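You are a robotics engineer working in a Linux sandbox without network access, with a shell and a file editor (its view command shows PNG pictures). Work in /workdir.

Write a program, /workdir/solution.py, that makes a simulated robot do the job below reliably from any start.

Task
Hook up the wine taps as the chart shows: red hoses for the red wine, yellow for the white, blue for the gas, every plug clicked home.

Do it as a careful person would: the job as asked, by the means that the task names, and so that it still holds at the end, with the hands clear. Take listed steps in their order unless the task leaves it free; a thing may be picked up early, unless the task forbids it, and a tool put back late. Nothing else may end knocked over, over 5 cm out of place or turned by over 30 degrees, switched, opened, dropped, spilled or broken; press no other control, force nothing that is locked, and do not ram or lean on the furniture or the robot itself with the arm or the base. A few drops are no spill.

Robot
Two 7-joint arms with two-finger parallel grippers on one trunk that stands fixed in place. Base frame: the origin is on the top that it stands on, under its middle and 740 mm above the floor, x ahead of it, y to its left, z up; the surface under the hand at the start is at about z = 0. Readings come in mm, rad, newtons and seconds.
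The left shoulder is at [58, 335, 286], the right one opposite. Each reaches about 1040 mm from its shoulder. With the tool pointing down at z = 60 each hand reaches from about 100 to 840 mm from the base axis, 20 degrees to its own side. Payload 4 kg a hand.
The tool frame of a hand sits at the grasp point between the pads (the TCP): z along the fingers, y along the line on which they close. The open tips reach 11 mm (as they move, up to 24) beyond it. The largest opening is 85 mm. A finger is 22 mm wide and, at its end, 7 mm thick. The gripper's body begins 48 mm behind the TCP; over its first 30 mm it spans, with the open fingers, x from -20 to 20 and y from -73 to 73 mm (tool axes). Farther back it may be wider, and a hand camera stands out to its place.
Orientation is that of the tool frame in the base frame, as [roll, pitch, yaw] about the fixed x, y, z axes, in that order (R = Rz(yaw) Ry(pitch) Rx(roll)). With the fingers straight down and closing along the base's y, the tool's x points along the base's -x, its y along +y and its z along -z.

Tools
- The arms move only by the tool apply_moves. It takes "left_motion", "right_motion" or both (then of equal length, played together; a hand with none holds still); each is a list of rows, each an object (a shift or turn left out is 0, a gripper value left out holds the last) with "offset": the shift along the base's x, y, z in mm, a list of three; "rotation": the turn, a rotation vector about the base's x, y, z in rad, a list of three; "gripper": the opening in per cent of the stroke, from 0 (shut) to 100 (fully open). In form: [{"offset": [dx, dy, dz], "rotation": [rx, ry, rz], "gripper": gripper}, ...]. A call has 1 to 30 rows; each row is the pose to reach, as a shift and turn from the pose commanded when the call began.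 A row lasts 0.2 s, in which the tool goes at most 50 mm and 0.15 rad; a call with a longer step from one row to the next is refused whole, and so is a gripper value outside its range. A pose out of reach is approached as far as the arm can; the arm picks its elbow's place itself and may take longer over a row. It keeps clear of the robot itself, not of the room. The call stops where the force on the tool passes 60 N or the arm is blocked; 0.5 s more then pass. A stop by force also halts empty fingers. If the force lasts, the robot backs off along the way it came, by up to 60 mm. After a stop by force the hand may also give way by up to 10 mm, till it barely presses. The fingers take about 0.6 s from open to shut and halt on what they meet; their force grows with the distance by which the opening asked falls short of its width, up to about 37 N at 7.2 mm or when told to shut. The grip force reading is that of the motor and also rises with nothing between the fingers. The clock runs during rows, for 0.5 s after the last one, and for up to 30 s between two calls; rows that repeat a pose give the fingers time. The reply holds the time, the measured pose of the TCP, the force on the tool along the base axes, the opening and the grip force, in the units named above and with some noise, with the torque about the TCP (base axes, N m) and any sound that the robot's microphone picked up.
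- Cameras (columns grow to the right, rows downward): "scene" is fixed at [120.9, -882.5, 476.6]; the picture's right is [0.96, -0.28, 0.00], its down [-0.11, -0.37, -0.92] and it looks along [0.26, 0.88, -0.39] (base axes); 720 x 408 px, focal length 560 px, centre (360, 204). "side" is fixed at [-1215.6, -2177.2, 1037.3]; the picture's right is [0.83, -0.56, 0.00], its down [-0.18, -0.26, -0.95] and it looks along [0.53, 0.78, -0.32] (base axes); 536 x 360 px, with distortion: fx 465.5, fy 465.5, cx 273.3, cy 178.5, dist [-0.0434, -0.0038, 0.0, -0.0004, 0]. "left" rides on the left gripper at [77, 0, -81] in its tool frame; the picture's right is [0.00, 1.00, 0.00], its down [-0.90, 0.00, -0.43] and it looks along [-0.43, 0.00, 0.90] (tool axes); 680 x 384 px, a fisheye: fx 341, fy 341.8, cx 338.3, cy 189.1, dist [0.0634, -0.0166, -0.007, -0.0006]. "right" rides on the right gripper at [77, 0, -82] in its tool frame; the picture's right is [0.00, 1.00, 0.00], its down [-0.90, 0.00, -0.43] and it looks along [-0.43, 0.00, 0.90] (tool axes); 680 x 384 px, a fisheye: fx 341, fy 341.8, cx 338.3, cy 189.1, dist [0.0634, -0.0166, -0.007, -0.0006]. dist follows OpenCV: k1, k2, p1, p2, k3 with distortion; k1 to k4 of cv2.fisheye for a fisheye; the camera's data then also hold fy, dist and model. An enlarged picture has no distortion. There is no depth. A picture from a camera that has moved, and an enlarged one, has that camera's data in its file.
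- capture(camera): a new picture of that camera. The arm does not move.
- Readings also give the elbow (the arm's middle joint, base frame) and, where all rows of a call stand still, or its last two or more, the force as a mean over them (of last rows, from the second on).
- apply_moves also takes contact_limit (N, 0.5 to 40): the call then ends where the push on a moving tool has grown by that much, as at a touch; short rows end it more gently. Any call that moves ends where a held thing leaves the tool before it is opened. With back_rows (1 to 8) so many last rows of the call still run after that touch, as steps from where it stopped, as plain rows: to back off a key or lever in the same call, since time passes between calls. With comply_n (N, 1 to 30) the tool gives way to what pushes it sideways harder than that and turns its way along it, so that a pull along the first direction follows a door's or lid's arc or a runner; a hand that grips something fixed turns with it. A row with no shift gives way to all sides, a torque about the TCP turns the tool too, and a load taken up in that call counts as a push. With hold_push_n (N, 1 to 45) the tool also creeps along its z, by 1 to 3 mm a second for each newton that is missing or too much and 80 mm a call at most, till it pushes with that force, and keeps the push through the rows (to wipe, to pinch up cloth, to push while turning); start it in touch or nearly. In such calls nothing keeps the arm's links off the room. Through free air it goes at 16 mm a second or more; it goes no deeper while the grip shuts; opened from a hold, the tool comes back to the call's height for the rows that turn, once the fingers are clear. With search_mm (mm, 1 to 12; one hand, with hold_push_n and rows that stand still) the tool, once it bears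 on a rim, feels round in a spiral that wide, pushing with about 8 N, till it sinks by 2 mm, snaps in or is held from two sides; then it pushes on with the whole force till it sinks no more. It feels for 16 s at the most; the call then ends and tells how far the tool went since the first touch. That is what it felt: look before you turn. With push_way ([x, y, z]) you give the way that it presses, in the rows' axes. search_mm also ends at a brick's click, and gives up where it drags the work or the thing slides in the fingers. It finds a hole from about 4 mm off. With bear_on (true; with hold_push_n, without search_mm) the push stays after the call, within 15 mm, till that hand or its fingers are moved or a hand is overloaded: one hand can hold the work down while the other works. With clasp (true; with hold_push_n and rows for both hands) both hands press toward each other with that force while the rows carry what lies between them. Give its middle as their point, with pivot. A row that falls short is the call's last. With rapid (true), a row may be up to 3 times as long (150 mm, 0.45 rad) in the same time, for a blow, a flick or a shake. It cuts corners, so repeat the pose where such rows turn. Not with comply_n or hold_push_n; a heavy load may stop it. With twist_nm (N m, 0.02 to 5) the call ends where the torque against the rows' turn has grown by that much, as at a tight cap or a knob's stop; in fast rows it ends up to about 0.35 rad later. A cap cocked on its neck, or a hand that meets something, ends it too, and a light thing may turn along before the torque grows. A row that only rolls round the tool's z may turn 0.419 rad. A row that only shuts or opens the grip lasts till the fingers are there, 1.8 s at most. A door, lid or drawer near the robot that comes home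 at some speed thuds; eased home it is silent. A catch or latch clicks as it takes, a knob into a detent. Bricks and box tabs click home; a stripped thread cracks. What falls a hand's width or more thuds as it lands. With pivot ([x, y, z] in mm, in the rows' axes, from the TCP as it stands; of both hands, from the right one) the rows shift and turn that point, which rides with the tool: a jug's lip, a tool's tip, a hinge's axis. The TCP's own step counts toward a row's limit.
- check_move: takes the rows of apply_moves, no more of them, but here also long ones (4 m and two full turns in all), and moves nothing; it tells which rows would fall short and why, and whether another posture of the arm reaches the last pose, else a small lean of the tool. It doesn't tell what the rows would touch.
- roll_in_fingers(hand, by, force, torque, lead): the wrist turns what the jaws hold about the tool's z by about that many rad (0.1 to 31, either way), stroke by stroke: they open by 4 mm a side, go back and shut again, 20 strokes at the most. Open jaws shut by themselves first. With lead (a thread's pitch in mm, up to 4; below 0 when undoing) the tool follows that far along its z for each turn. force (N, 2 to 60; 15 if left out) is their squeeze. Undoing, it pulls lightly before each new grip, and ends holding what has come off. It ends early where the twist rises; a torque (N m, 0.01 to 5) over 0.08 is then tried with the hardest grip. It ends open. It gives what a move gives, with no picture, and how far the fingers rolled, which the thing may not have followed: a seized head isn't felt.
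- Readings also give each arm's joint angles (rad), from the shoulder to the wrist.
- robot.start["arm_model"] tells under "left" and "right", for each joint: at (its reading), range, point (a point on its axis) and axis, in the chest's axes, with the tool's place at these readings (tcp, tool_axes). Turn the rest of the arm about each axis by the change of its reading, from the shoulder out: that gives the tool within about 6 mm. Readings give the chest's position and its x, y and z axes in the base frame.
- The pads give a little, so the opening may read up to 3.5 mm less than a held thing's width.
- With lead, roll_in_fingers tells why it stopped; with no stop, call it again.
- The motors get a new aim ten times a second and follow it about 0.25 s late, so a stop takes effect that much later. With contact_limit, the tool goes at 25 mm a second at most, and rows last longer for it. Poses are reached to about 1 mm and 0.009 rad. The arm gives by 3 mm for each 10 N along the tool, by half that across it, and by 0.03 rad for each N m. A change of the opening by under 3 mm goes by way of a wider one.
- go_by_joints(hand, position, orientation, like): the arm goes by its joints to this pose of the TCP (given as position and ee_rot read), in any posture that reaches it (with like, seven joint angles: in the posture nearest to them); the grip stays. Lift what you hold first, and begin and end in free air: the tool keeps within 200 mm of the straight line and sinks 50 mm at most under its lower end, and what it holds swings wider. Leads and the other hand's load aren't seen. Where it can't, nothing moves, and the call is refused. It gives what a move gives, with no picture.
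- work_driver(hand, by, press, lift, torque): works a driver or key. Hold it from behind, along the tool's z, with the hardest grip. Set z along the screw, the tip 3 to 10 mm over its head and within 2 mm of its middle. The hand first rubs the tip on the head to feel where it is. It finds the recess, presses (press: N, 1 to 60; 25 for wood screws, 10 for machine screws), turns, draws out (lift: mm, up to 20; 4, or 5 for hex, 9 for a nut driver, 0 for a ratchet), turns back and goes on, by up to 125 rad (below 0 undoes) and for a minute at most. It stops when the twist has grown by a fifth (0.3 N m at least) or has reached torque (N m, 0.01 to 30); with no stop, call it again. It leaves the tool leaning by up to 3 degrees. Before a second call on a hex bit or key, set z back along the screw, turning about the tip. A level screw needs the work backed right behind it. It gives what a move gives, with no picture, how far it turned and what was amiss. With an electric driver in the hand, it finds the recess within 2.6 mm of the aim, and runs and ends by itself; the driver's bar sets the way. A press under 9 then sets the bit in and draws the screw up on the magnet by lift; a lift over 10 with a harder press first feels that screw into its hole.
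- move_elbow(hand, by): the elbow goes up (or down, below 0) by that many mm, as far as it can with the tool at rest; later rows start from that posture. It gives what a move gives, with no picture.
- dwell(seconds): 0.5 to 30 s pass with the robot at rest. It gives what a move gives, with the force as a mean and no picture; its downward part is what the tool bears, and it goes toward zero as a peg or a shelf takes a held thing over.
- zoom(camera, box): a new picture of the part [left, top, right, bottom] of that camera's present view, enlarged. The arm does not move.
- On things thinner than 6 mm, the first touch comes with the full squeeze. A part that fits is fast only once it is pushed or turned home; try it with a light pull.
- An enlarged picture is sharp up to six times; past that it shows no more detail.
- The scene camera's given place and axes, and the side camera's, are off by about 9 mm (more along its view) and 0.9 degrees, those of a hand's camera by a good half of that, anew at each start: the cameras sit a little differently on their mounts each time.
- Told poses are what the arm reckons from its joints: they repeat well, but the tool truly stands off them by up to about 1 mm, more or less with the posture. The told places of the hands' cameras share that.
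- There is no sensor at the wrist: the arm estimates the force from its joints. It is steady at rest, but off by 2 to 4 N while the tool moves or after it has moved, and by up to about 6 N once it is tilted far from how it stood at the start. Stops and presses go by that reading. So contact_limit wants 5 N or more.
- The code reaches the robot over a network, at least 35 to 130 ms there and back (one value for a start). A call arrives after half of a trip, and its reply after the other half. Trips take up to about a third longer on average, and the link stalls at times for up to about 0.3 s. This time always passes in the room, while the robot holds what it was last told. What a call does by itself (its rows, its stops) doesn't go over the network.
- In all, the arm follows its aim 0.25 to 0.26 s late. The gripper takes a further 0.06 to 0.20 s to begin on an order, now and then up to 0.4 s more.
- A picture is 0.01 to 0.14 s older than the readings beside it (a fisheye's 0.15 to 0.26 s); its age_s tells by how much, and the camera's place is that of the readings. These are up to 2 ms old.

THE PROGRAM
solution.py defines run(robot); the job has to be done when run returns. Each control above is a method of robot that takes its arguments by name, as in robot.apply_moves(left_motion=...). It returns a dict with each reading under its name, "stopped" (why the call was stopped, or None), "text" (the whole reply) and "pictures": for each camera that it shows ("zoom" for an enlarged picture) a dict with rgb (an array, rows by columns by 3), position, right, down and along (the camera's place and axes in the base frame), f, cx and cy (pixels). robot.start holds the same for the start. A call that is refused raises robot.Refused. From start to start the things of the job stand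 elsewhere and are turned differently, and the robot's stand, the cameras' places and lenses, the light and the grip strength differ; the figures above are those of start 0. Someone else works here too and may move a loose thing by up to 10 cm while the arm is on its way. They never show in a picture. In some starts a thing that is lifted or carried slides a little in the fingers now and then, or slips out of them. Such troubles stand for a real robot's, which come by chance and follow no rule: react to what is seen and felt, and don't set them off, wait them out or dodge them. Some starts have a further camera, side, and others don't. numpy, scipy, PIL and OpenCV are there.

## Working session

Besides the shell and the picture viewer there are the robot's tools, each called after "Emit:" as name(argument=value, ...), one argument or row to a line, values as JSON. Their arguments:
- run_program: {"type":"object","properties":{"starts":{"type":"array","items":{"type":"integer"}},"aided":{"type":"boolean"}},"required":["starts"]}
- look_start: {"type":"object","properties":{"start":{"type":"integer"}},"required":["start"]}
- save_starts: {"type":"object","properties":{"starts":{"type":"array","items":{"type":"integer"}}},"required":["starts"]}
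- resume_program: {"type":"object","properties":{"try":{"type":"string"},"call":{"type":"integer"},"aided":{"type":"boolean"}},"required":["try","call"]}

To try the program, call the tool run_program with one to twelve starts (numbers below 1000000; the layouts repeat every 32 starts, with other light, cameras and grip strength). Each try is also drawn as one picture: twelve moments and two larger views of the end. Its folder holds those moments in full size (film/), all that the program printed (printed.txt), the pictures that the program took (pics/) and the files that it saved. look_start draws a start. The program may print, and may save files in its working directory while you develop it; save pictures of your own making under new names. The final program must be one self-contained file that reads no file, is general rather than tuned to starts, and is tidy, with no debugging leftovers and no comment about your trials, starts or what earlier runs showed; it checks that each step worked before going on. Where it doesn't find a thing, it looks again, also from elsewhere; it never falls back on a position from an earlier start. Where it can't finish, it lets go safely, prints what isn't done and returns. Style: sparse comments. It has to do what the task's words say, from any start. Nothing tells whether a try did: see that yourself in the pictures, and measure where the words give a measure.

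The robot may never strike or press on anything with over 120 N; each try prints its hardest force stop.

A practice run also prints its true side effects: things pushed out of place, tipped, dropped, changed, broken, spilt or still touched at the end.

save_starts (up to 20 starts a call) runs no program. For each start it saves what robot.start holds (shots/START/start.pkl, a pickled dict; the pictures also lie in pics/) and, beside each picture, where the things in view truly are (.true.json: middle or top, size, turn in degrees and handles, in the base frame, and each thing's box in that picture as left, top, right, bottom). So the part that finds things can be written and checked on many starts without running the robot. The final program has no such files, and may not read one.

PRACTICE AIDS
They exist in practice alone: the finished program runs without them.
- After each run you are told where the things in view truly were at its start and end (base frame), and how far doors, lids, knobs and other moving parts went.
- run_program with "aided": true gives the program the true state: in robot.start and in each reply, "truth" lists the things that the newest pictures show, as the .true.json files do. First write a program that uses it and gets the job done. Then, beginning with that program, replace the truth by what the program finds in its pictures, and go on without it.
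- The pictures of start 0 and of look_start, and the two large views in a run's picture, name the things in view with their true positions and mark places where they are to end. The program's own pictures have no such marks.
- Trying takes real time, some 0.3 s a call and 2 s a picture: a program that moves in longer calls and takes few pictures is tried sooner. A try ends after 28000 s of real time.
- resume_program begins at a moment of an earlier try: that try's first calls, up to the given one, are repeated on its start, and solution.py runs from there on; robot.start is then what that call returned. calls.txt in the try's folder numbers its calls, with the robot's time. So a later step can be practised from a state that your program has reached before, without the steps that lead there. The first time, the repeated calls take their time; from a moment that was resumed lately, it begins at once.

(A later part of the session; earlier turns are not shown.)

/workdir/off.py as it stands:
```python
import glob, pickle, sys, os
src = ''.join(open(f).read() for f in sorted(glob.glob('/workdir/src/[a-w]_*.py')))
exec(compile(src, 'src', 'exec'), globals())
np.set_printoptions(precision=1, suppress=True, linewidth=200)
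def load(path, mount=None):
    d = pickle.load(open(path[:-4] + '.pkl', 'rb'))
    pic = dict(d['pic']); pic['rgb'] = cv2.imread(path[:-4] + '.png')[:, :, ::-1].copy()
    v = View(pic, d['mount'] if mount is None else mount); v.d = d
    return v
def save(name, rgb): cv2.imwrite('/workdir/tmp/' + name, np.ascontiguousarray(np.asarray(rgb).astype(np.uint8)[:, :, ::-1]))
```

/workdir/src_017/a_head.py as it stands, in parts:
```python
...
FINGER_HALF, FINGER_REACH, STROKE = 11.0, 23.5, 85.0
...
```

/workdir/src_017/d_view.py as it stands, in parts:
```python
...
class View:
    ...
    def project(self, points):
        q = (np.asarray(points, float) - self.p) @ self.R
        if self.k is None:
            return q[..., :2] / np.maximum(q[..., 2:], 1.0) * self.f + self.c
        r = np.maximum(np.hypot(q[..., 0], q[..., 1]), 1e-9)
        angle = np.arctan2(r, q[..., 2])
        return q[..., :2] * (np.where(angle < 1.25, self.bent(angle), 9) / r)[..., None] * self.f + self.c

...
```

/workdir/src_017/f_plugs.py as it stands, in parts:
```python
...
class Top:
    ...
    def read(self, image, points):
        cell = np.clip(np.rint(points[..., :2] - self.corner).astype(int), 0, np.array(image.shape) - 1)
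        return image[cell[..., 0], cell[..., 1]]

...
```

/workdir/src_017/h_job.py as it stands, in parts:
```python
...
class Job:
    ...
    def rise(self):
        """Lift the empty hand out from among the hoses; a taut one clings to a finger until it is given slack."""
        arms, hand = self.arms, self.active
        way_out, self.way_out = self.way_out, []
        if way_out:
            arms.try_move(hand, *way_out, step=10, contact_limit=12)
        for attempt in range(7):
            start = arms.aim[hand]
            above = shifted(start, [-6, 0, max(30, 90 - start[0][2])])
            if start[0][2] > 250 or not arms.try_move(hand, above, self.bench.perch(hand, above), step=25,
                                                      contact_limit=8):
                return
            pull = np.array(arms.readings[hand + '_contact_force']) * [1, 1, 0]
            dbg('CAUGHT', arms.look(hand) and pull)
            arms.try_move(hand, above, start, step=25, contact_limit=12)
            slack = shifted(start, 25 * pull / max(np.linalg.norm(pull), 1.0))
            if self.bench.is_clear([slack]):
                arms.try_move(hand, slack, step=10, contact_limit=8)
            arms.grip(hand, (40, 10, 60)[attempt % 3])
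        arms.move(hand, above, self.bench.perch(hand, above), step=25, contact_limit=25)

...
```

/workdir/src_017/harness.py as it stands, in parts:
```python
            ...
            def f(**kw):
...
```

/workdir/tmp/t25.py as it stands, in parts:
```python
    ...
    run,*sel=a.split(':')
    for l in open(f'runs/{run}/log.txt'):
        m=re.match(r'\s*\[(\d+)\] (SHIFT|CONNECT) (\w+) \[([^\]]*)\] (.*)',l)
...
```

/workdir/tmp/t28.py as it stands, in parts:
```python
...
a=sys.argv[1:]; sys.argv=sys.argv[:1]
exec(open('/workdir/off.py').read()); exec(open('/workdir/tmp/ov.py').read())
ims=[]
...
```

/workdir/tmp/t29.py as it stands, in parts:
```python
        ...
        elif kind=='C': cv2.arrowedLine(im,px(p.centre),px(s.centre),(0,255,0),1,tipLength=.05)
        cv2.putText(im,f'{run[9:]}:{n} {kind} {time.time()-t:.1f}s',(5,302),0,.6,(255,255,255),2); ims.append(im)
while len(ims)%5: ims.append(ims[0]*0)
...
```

View /workdir/tmp/m.png

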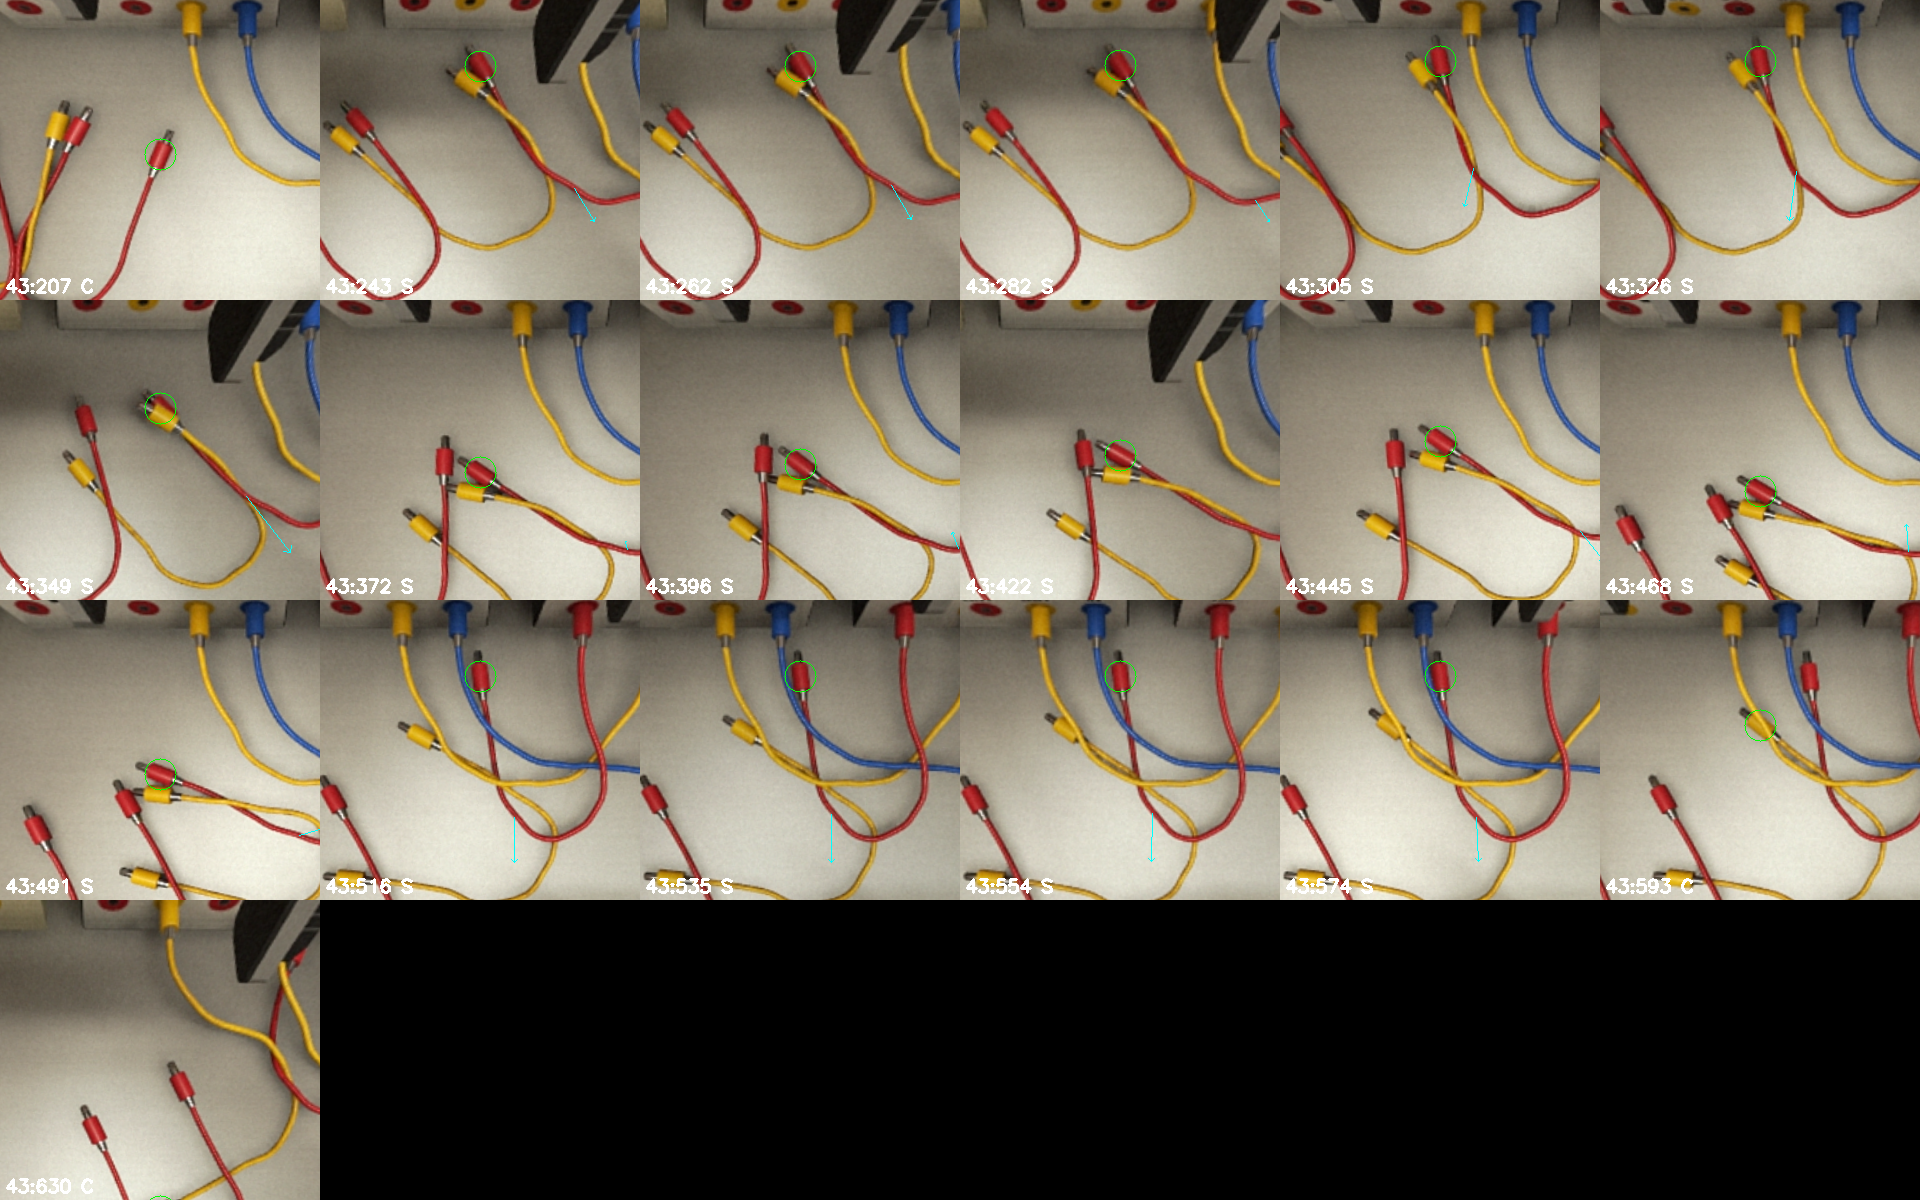

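```bash
cd /workdir; grep -E "^\s*\[(69|207)\]" runs/017_start43/log.txt | cut -c1-200; sed -n 519,526p runs/017_start43/calls_full.txt | cut -c1-330; cat > tmp/t31.py <<'E'
exec(open('/workdir/off.py').read()); import re
ims=[]
for run in sys.argv[1:]:
    L=open(f'runs/{run}/log.txt').read().split('\n'); spot=None
    for l in L:
        m=re.match(r'\s*\[(\d+)\] SHIFT \w+ \[[^\]]*\] \[([^\]]*)\] \[',l)
        if m: spot=np.array(m[2].split(),float)
        elif 'CONNECT' in l or 'SHIFT' in l: spot=None
        m=re.match(r'\s*\[(\d+)\] SETBACK the fingers',l)
        if m and spot is not None:
            n=int(m[1]); f=[f for f in sorted(glob.glob(f'runs/{run}/p*.png')) if int(f[-8:-4])<=n][-1]; v=load(f); im=v.rgb.copy()
            c=[x for x in open(f'runs/{run}/calls_full.txt') if x.startswith(tuple(f'[{k}]' for k in (n,n-1))) and 'contact_limit' in x][-1]
            p=np.array(eval(re.search(r' p=(\[.*?\])',c)[1])); R=Rot.from_euler('xyz',eval(re.search(r'rpy=(\[.*?\])',c)[1])).as_matrix()
            for s in (-1,1):
                q=[p+R@[x,s*y,FINGER_REACH] for x,y in ((-11,8.5),(11,8.5),(11,15.5),(-11,15.5))]
                cv2.polylines(im,[v.project(q).astype(np.int32)],True,(0,255,0),2)
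            im=cv2.resize(im,(380,380)); cv2.putText(im,f'{run[9:]}:{n}',(5,370),0,.7,(255,255,255),2); ims.append(im)
while len(ims)%5: ims.append(ims[0]*0)
save('m.png',np.vstack([np.hstack(ims[i:i+5]) for i in range(0,len(ims),5)]))
E
python3 tmp/t31.py 017_start43 017_start54 017_start40 017_start37 017_start32
```

```text
  [207] red [311. -25.   8.]-28 [308.  73.   8.]15 [298. 166.   8.]13 [ 285. -107.    8.]-23 0-3:9,375 0-2:8,385* 1-3:4,365* 1-2:4,370
  [207] yellow [316.  -6.   8.]-16 [344. 111.   8.]-4 0-1:6,370*
  [207] choice r [311. -25.   8.] 2 422 269 [0. 0. 0.] 10
  [207] choice r [308.  73.   8.] 4 403 0 [0. 0. 0.] 0
  [207] choice r [298. 166.   8.] 0 409 0 [0. 0. 0.] 10
  [207] choice r [ 285. -107.    8.] 7 325 0 [0. 0. 0.] 0
  [207] choice y [316.  -6.   8.] 3 690 263 [0. 0. 0.] 8
  [207] choice y [344. 111.   8.] 1 674 0 [0. 0. 0.] 8
  [207] CONNECT red [ 285.2 -106.8    8.4] 7 [0. 0. 0.]
[519] t=983.3 check_move left  
[520] t=985.5 apply_moves left  p=[228.9, -245.5, 81.5] rpy=[3.141, -0.349, -2.356] F=[0.8, 0.2, 0.1] w=16.6 g=0.0 q=[1.084, 0.836, -0.056, 1.412, -0.4, 0.817, 1.501] 
[521] t=986.6 dwell None  
[522] t=986.6 zoom left box=[246, 135, 434, 323] 
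[523] t=987.9 apply_moves left  p=[230.3, -247.1, 44.6] rpy=[-3.14, -0.349, -2.358] F=[0.4, 0.8, 0.7] w=16.6 g=0.1 q=[1.084, 0.897, -0.056, 1.422, -0.426, 0.75, 1.545] 
[524] t=989.3 apply_moves left contact_limit=9 p=[230.7, -248.0, 30.8] rpy=[-3.135, -0.351, -2.358] F=[-0.1, 2.0, 7.3] w=16.6 g=0.0 q=[1.079, 0.92, -0.066, 1.431, -0.428, 0.716, 1.557] 
[525] t=1001.3 apply_moves left contact_limit=8 p=[224.1, -170.7, 300.7] rpy=[-3.14, -0.349, -2.358] F=[1.1, 1.6, -0.4] w=16.6 g=0.1 q=[1.045, 0.449, -0.019, 1.36, -0.346, 1.251, 1.391] 
[526] t=1002.7 apply_moves left  p=[224.3, -170.0, 300.2] rpy=[-3.14, -0.349, -2.356] F=[1.0, 1.4, -0.6] w=85.1 g=0.1 q=[1.044, 0.447, -0.019, 1.363, -0.346, 1.251, 1.393] Traceback (most recent call last):
  File "/workdir/tmp/t31.py", line 12, in <module>
    c=[x for x in open(f'runs/{run}/calls_full.txt') if x.startswith(tuple(f'[{k}]' for k in (n,n-1))) and 'contact_limit' in x][-1]
      ~~~~~~~~~~~~~~~~~~~~~~~~~~~~~~~~~~~~~~~~~~~~~~~~~~~~~~~~~~~~~~~~~~~~~~~~~~~~~~~~~~~~~~~~~~~~~~~~~~~~~~~~~~~~~~~~~~~~~~~~~~^^^^
IndexError: list index out of range
```

View /workdir/tmp/m.png

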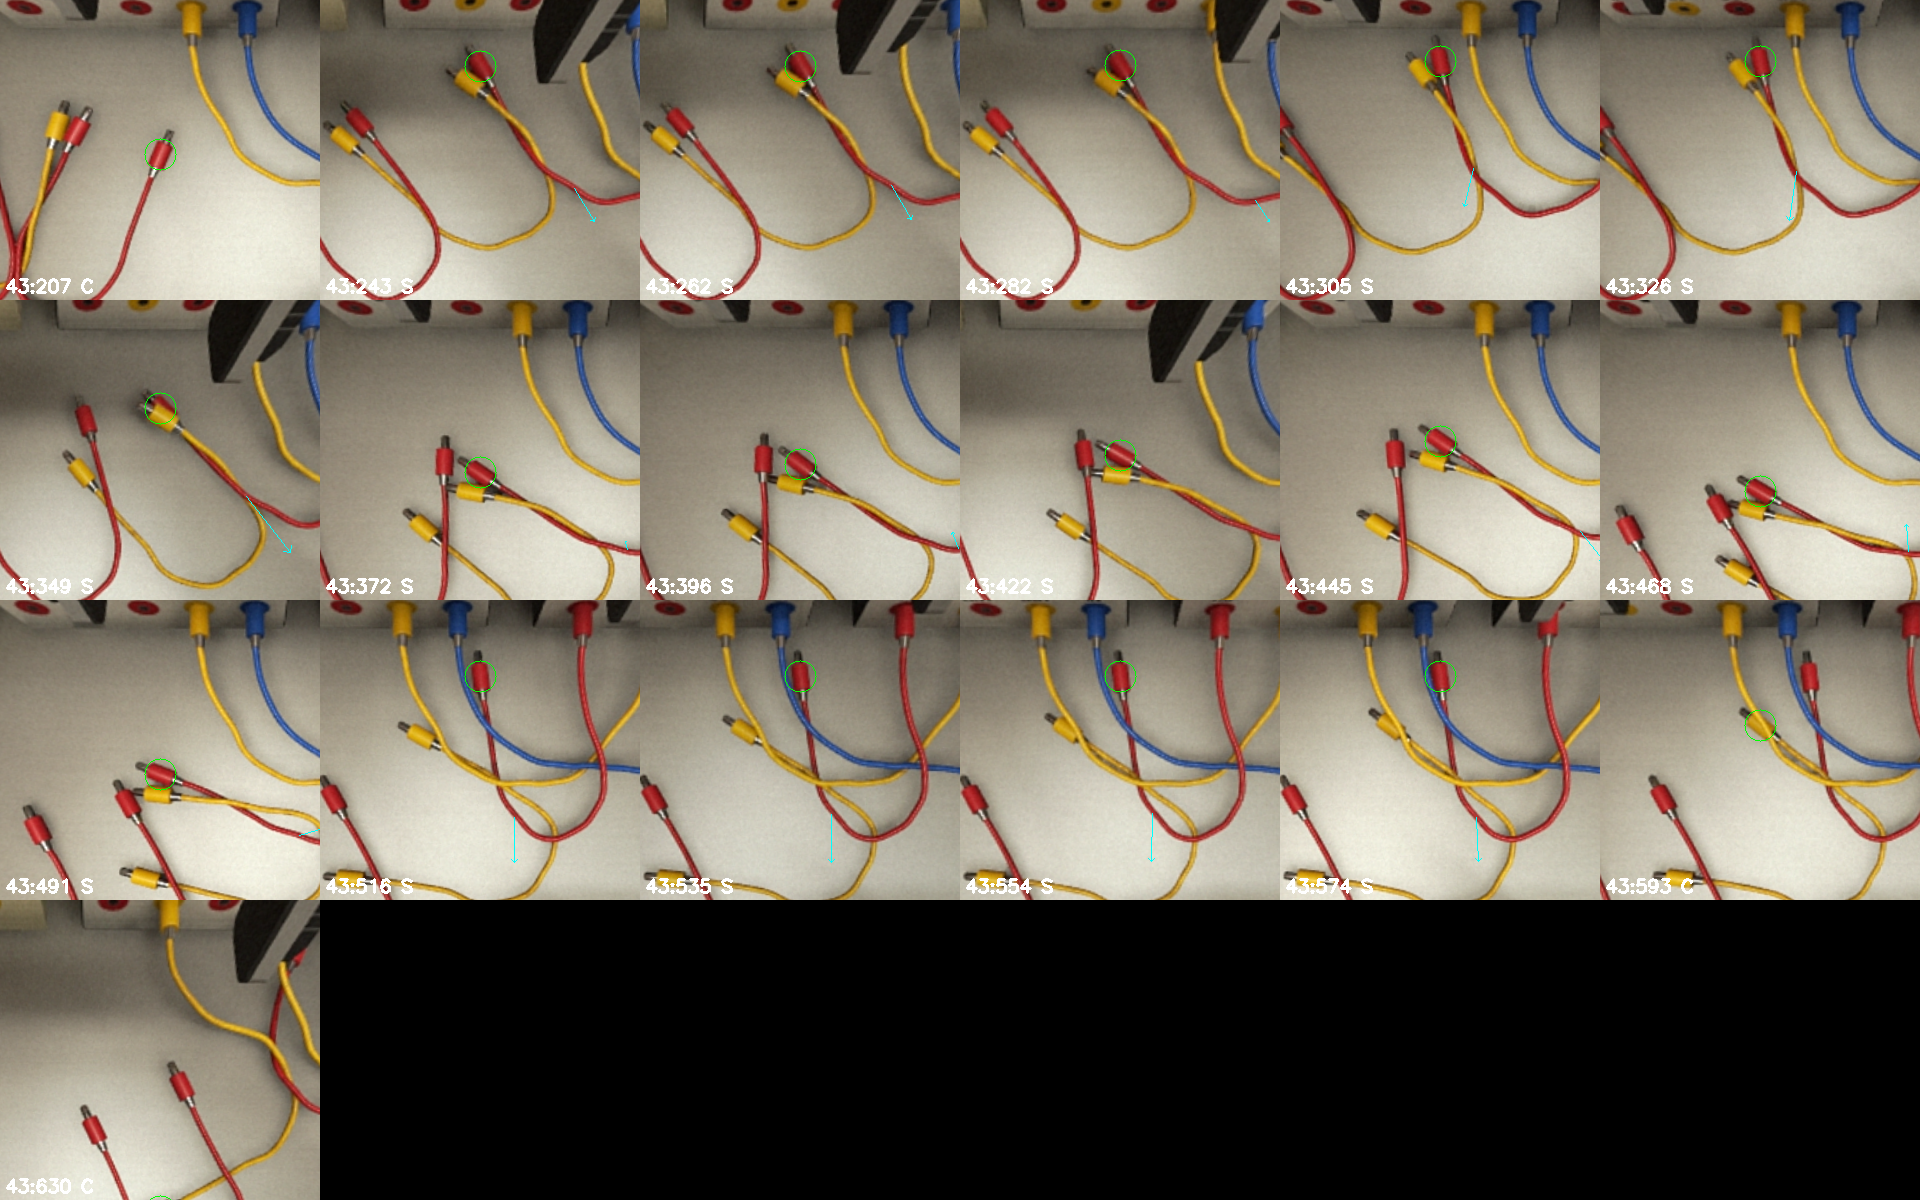

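```bash
cd /workdir; cat > tmp/t32.py <<'E'
import re,glob,sys
for f in sorted(sum((glob.glob(a+'/log.txt') for a in sys.argv[1:]),[])):
    for l in open(f):
        m=re.match(r'\s*\[(\d+)\] (red|yellow) (.*)',l)
        if not m: continue
        ends=re.findall(r'\[([^\]]*)\](-?\d+)',m[3]); w={(int(a),int(b)):float(c) for a,b,c in re.findall(r'(\d)-(\d):(\d+)',m[3])}
        if len(ends)<3: continue
        seated=ends[0][0].split()[2]=='45.'
        c=sorted(w.get(p,45)+w.get(q,45) for p,q in (((0,1),(2,3)),((0,2),(1,3)),((0,3),(1,2))))
        if c[1]-c[0]<20 or len(ends)==3: print(f[5:-8],m[1],m[2],'SEATED' if seated else '',len(ends),c,m[3].split(']')[-1].strip()[:70])
E
python3 tmp/t32.py 'runs/012_*' 'runs/015_*' 'runs/017_*'; sed -i 's/for k in (n,n-1))/for k in (n,n-1,n-2))/' tmp/t31.py; python3 tmp/t31.py 017_start43 017_start54 017_start40 017_start37 017_start32
```

```text
012_start24 443 red  4 [10.0, 18.0, 90] 10 0-1:5,380* 0-2:7,415 1-3:11,335 2-3:5,375*
012_start24 474 red  4 [10.0, 17.0, 90] 10 0-1:5,380* 0-2:7,415 1-3:10,340 2-3:5,375*
012_start24 509 red  4 [10.0, 17.0, 90] 7 0-1:5,375* 0-2:6,410 1-3:11,340 2-3:5,370*
012_start4 134 yellow  4 [15.0, 33.0, 62.0] 7 0-3:8,375* 0-2:17,380 0-1:20,450 1-2:7,375* 2-3:13,315
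012_start4 160 yellow  4 [15.0, 23.0, 81.0] 7 0-2:8,370* 0-1:15,415 1-3:7,375* 1-2:36,480 2-3:8,345
012_start4 183 yellow  4 [15.0, 19.0, 33.0] 4 0-3:8,375* 0-2:11,405 0-1:13,410 1-3:8,350 1-2:7,380* 2-3:20,325
012_start4 206 yellow  4 [16.0, 23.0, 58.0] 49 0-2:11,350 0-3:8,380* 0-1:13,415 1-2:8,375* 1-3:12,405
012_start4 242 yellow  4 [12.0, 21.0, 60.0] 6 0-1:9,340 0-2:5,385* 0-3:15,415 1-3:7,375* 2-3:12,415
012_start4 281 yellow  4 [12.0, 21.0, 56.0] 6 0-1:10,340 0-2:5,375* 0-3:11,410 1-3:7,375* 2-3:11,410
012_start4 321 yellow  4 [12.0, 20.0, 55.0] 6 0-1:10,345 0-2:5,370* 0-3:10,410 1-3:7,375* 2-3:10,410
012_start9 216 red SEATED 4 [11.0, 26.0, 90] 42 0-3:6,390* 0-1:14,425 1-2:5,370* 2-3:12,345
015_start11 74 red  4 [13.0, 13.0, 90] -23 0-3:5,365 0-2:4,370* 1-3:9,375* 1-2:8,385
015_start24 114 yellow SEATED 4 [9.0, 28.0, 90] -2 0-2:4,385* 0-3:16,440 1-3:5,380* 1-2:12,340
017_start42 69 yellow  4 [18.0, 37.0, 90] 4 0-3:20,320 0-1:7,380* 1-2:17,440 2-3:11,375*
017_start42 105 yellow  4 [19.0, 37.0, 90] 2 0-3:19,325 0-1:7,380* 1-2:18,440 2-3:12,375*
017_start43 65 red  4 [12.0, 12.0, 90] -23 0-3:8,375 0-2:7,380* 1-3:5,365* 1-2:4,370
017_start43 104 red  4 [11.0, 12.0, 90] -23 0-3:8,375 0-2:7,385* 1-3:4,360* 1-2:4,370
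017_start43 140 red  4 [12.0, 13.0, 90] -22 0-3:9,375 0-2:7,385* 1-3:5,365* 1-2:4,370
017_start43 173 red  4 [12.0, 13.0, 90] -22 0-3:9,375 0-2:7,380* 1-3:5,365* 1-2:4,370
017_start43 207 red  4 [12.0, 13.0, 90] -23 0-3:9,375 0-2:8,385* 1-3:4,365* 1-2:4,370
```

View /workdir/tmp/m.png

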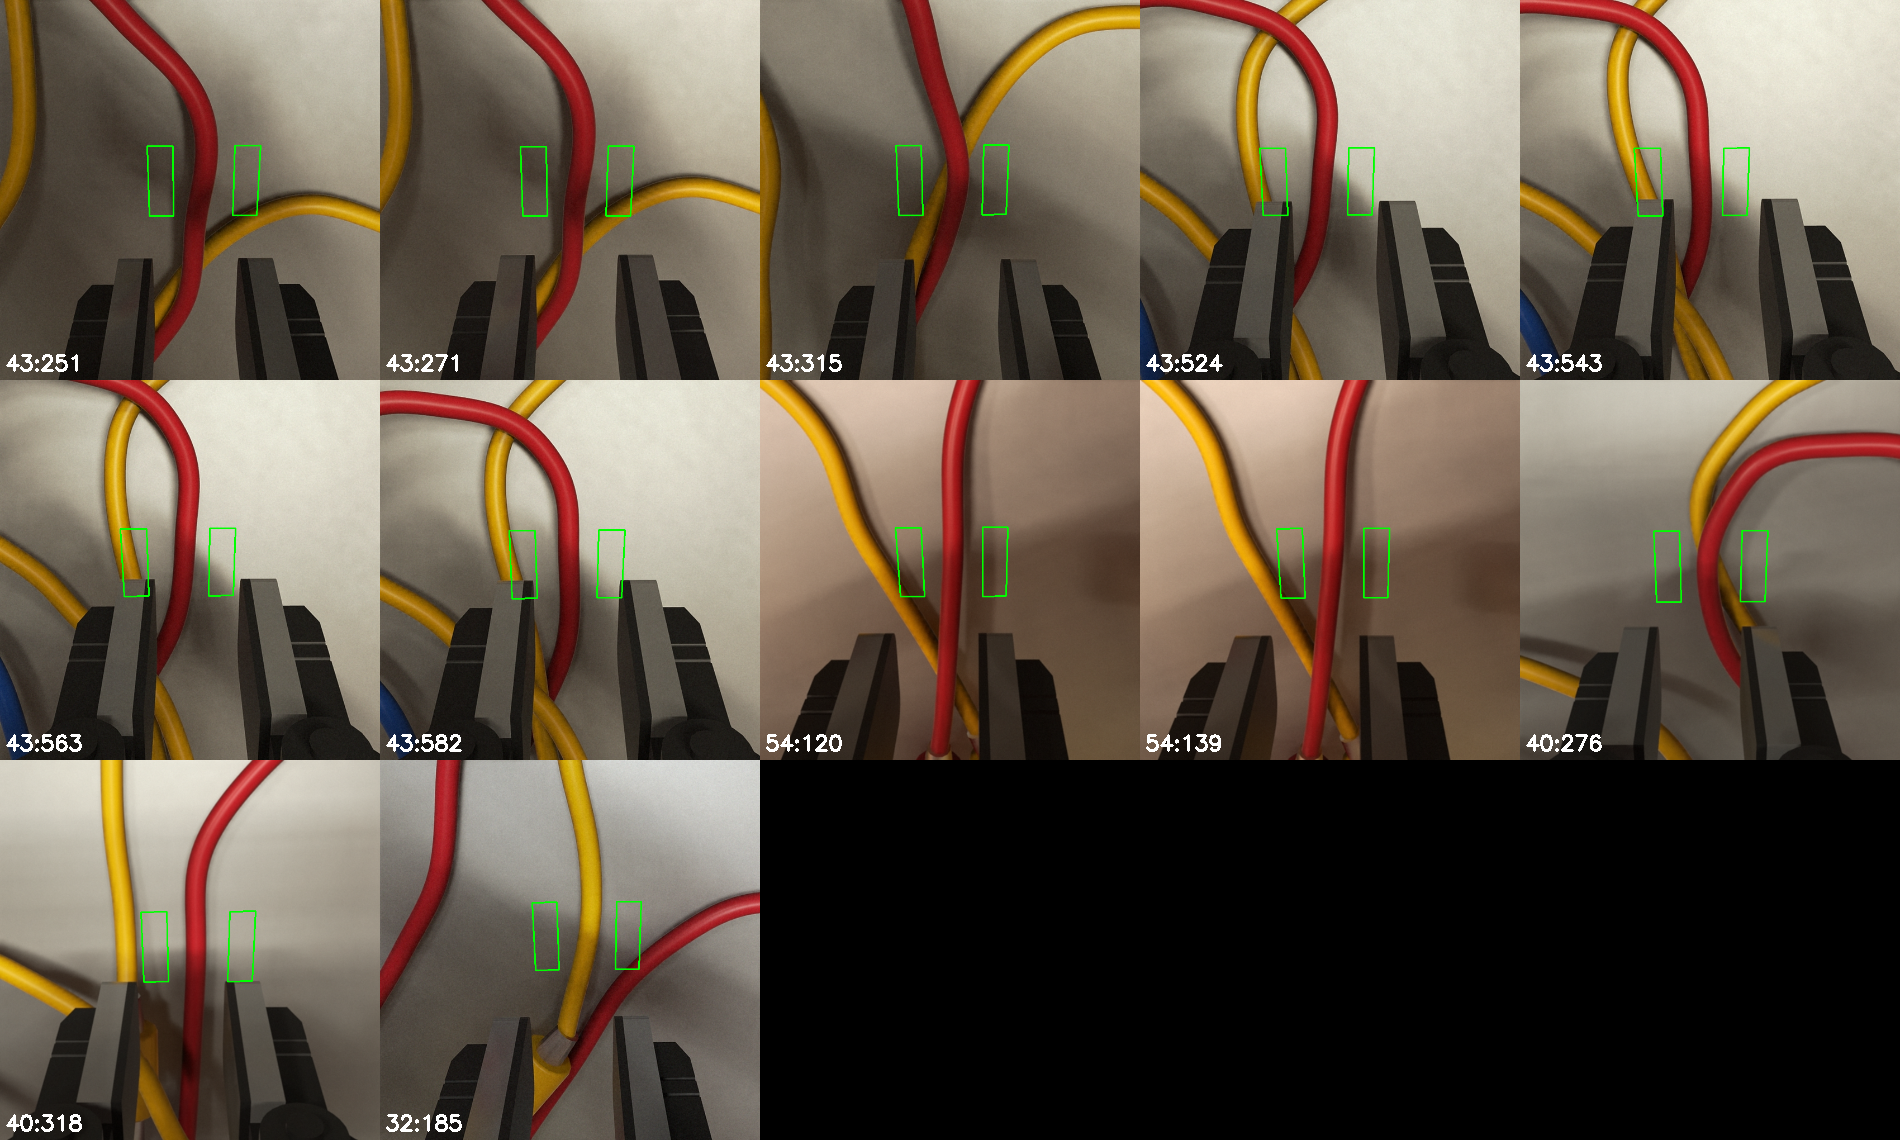

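```bash
cd /workdir; awk '/^\[(14[7-9]|15[0-9])\]/' runs/017_start46/calls_full.txt | sed 's/ q=\[[^]]*\]//' | cut -c1-420; grep -E "^\s*\[(39[0-9]|4[0-3][0-9])\]" runs/017_start37/log.txt | grep -v choice | cut -c1-200
```

```text
[147] t=245.7 apply_moves left  p=[375.7, -97.7, 62.1] rpy=[3.14, 0.306, -3.138] F=[1.1, -2.1, 0.9] w=16.8 g=22.2 
[148] t=246.4 apply_moves left  p=[375.9, -96.5, 61.4] rpy=[3.14, 0.306, -3.138] F=[1.3, -2.5, 0.9] w=16.8 g=21.4 
[149] t=247.6 dwell None  
[150] t=247.6 zoom left box=[258, 185, 428, 356] 
[151] t=266.0 apply_moves left hold_push_n=20 search_mm=6 p=[392.3, -95.1, 64.8] rpy=[-3.096, 0.241, -3.115] F=[-8.1, -0.2, 4.0] w=16.8 g=21.6 the left tool went since the first touch: [3.7, 0.6, 2.6]
[152] t=267.6 apply_moves left  p=[370.4, -97.2, 63.7] rpy=[-3.142, 0.267, -3.135] F=[4.1, -1.5, 1.3] w=16.8 g=22.1 
[153] t=268.6 apply_moves left  p=[380.6, -96.6, 58.7] rpy=[-3.141, 0.4, -3.136] F=[-2.2, -0.4, 2.8] w=16.8 g=21.2 
[154] t=269.4 apply_moves left  p=[376.6, -97.3, 58.0] rpy=[-3.139, 0.4, -3.138] F=[2.6, -2.1, 0.5] w=16.8 g=22.0 
[155] t=270.2 apply_moves left  p=[374.6, -96.9, 58.0] rpy=[-3.139, 0.4, -3.138] F=[1.3, -1.6, -0.1] w=16.8 g=21.8 
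[156] t=271.3 dwell None  
[157] t=271.3 zoom left box=[258, 191, 430, 363] 
[158] t=276.6 apply_moves left hold_push_n=20 search_mm=6 p=[395.1, -96.2, 63.1] rpy=[3.115, 0.29, -3.138] F=[-1.0, -2.0, 1.0] w=16.8 g=22.1 the left tool went since the first touch: [14.8, 0.8, 5.1] | heard: snap | stopped in row 5 (left hand): it sank and bears again, or is held from two sides; the commanded pose is now the measured one
[159] t=277.6 apply_moves left  p=[395.2, -96.2, 63.0] rpy=[3.115, 0.29, -3.138] F=[0.8, -1.7, 0.1] w=28.7 g=0.0 
  [398] red [257. -15.   8.]58 [325. -65.   8.]65 0-1:7,375*
  [398] yellow [ 376. -172.    8.]12 [356. -78.   8.]14 0-1:13,380*
  [398] blue [ 401. -388.   45.]0 [ 314. -134.    8.]43 0-1:6,450*
  [398] CONNECT blue [ 314.3 -133.9    8.4] 6 [0. 0. 0.]
  [400] way left 15 0 0 0.05
  [407] fit [ 314.3 -133.9    8.4] 43 -> (array([ 313.1, -135.6,    9. ]), np.float64(41.3), np.float64(-2.8)) 0.94
  [409] down 3.4
  [412] held
  [418] aimed
  [419] t=751.6 apply_moves the left tool went since the first touch: [8.0, -0.6, -2.3] | stopped in row 5 (left hand): it sank and bears again, or is held from two sides; the commanded pose is now th
  [419] pushed [-5.6 -1.1 -4.6] False
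  [424] aimed
  [425] t=759.8 apply_moves the left tool went since the first touch: [7.0, -0.5, -0.1] | stopped in row 5 (left hand): it sank and bears again, or is held from two sides; the commanded pose is now th
  [425] pushed [-5.1 -0.8 -6.2] False
  [432] aimed
  [433] t=769.9 apply_moves the left tool went since the first touch: [10.5, -0.6, 1.9] | heard: snap | stopped in row 5 (left hand): it sank and bears again, or is held from two sides; the commanded 
  [433] pushed [ 1.  -0.9 -0.7] True
```

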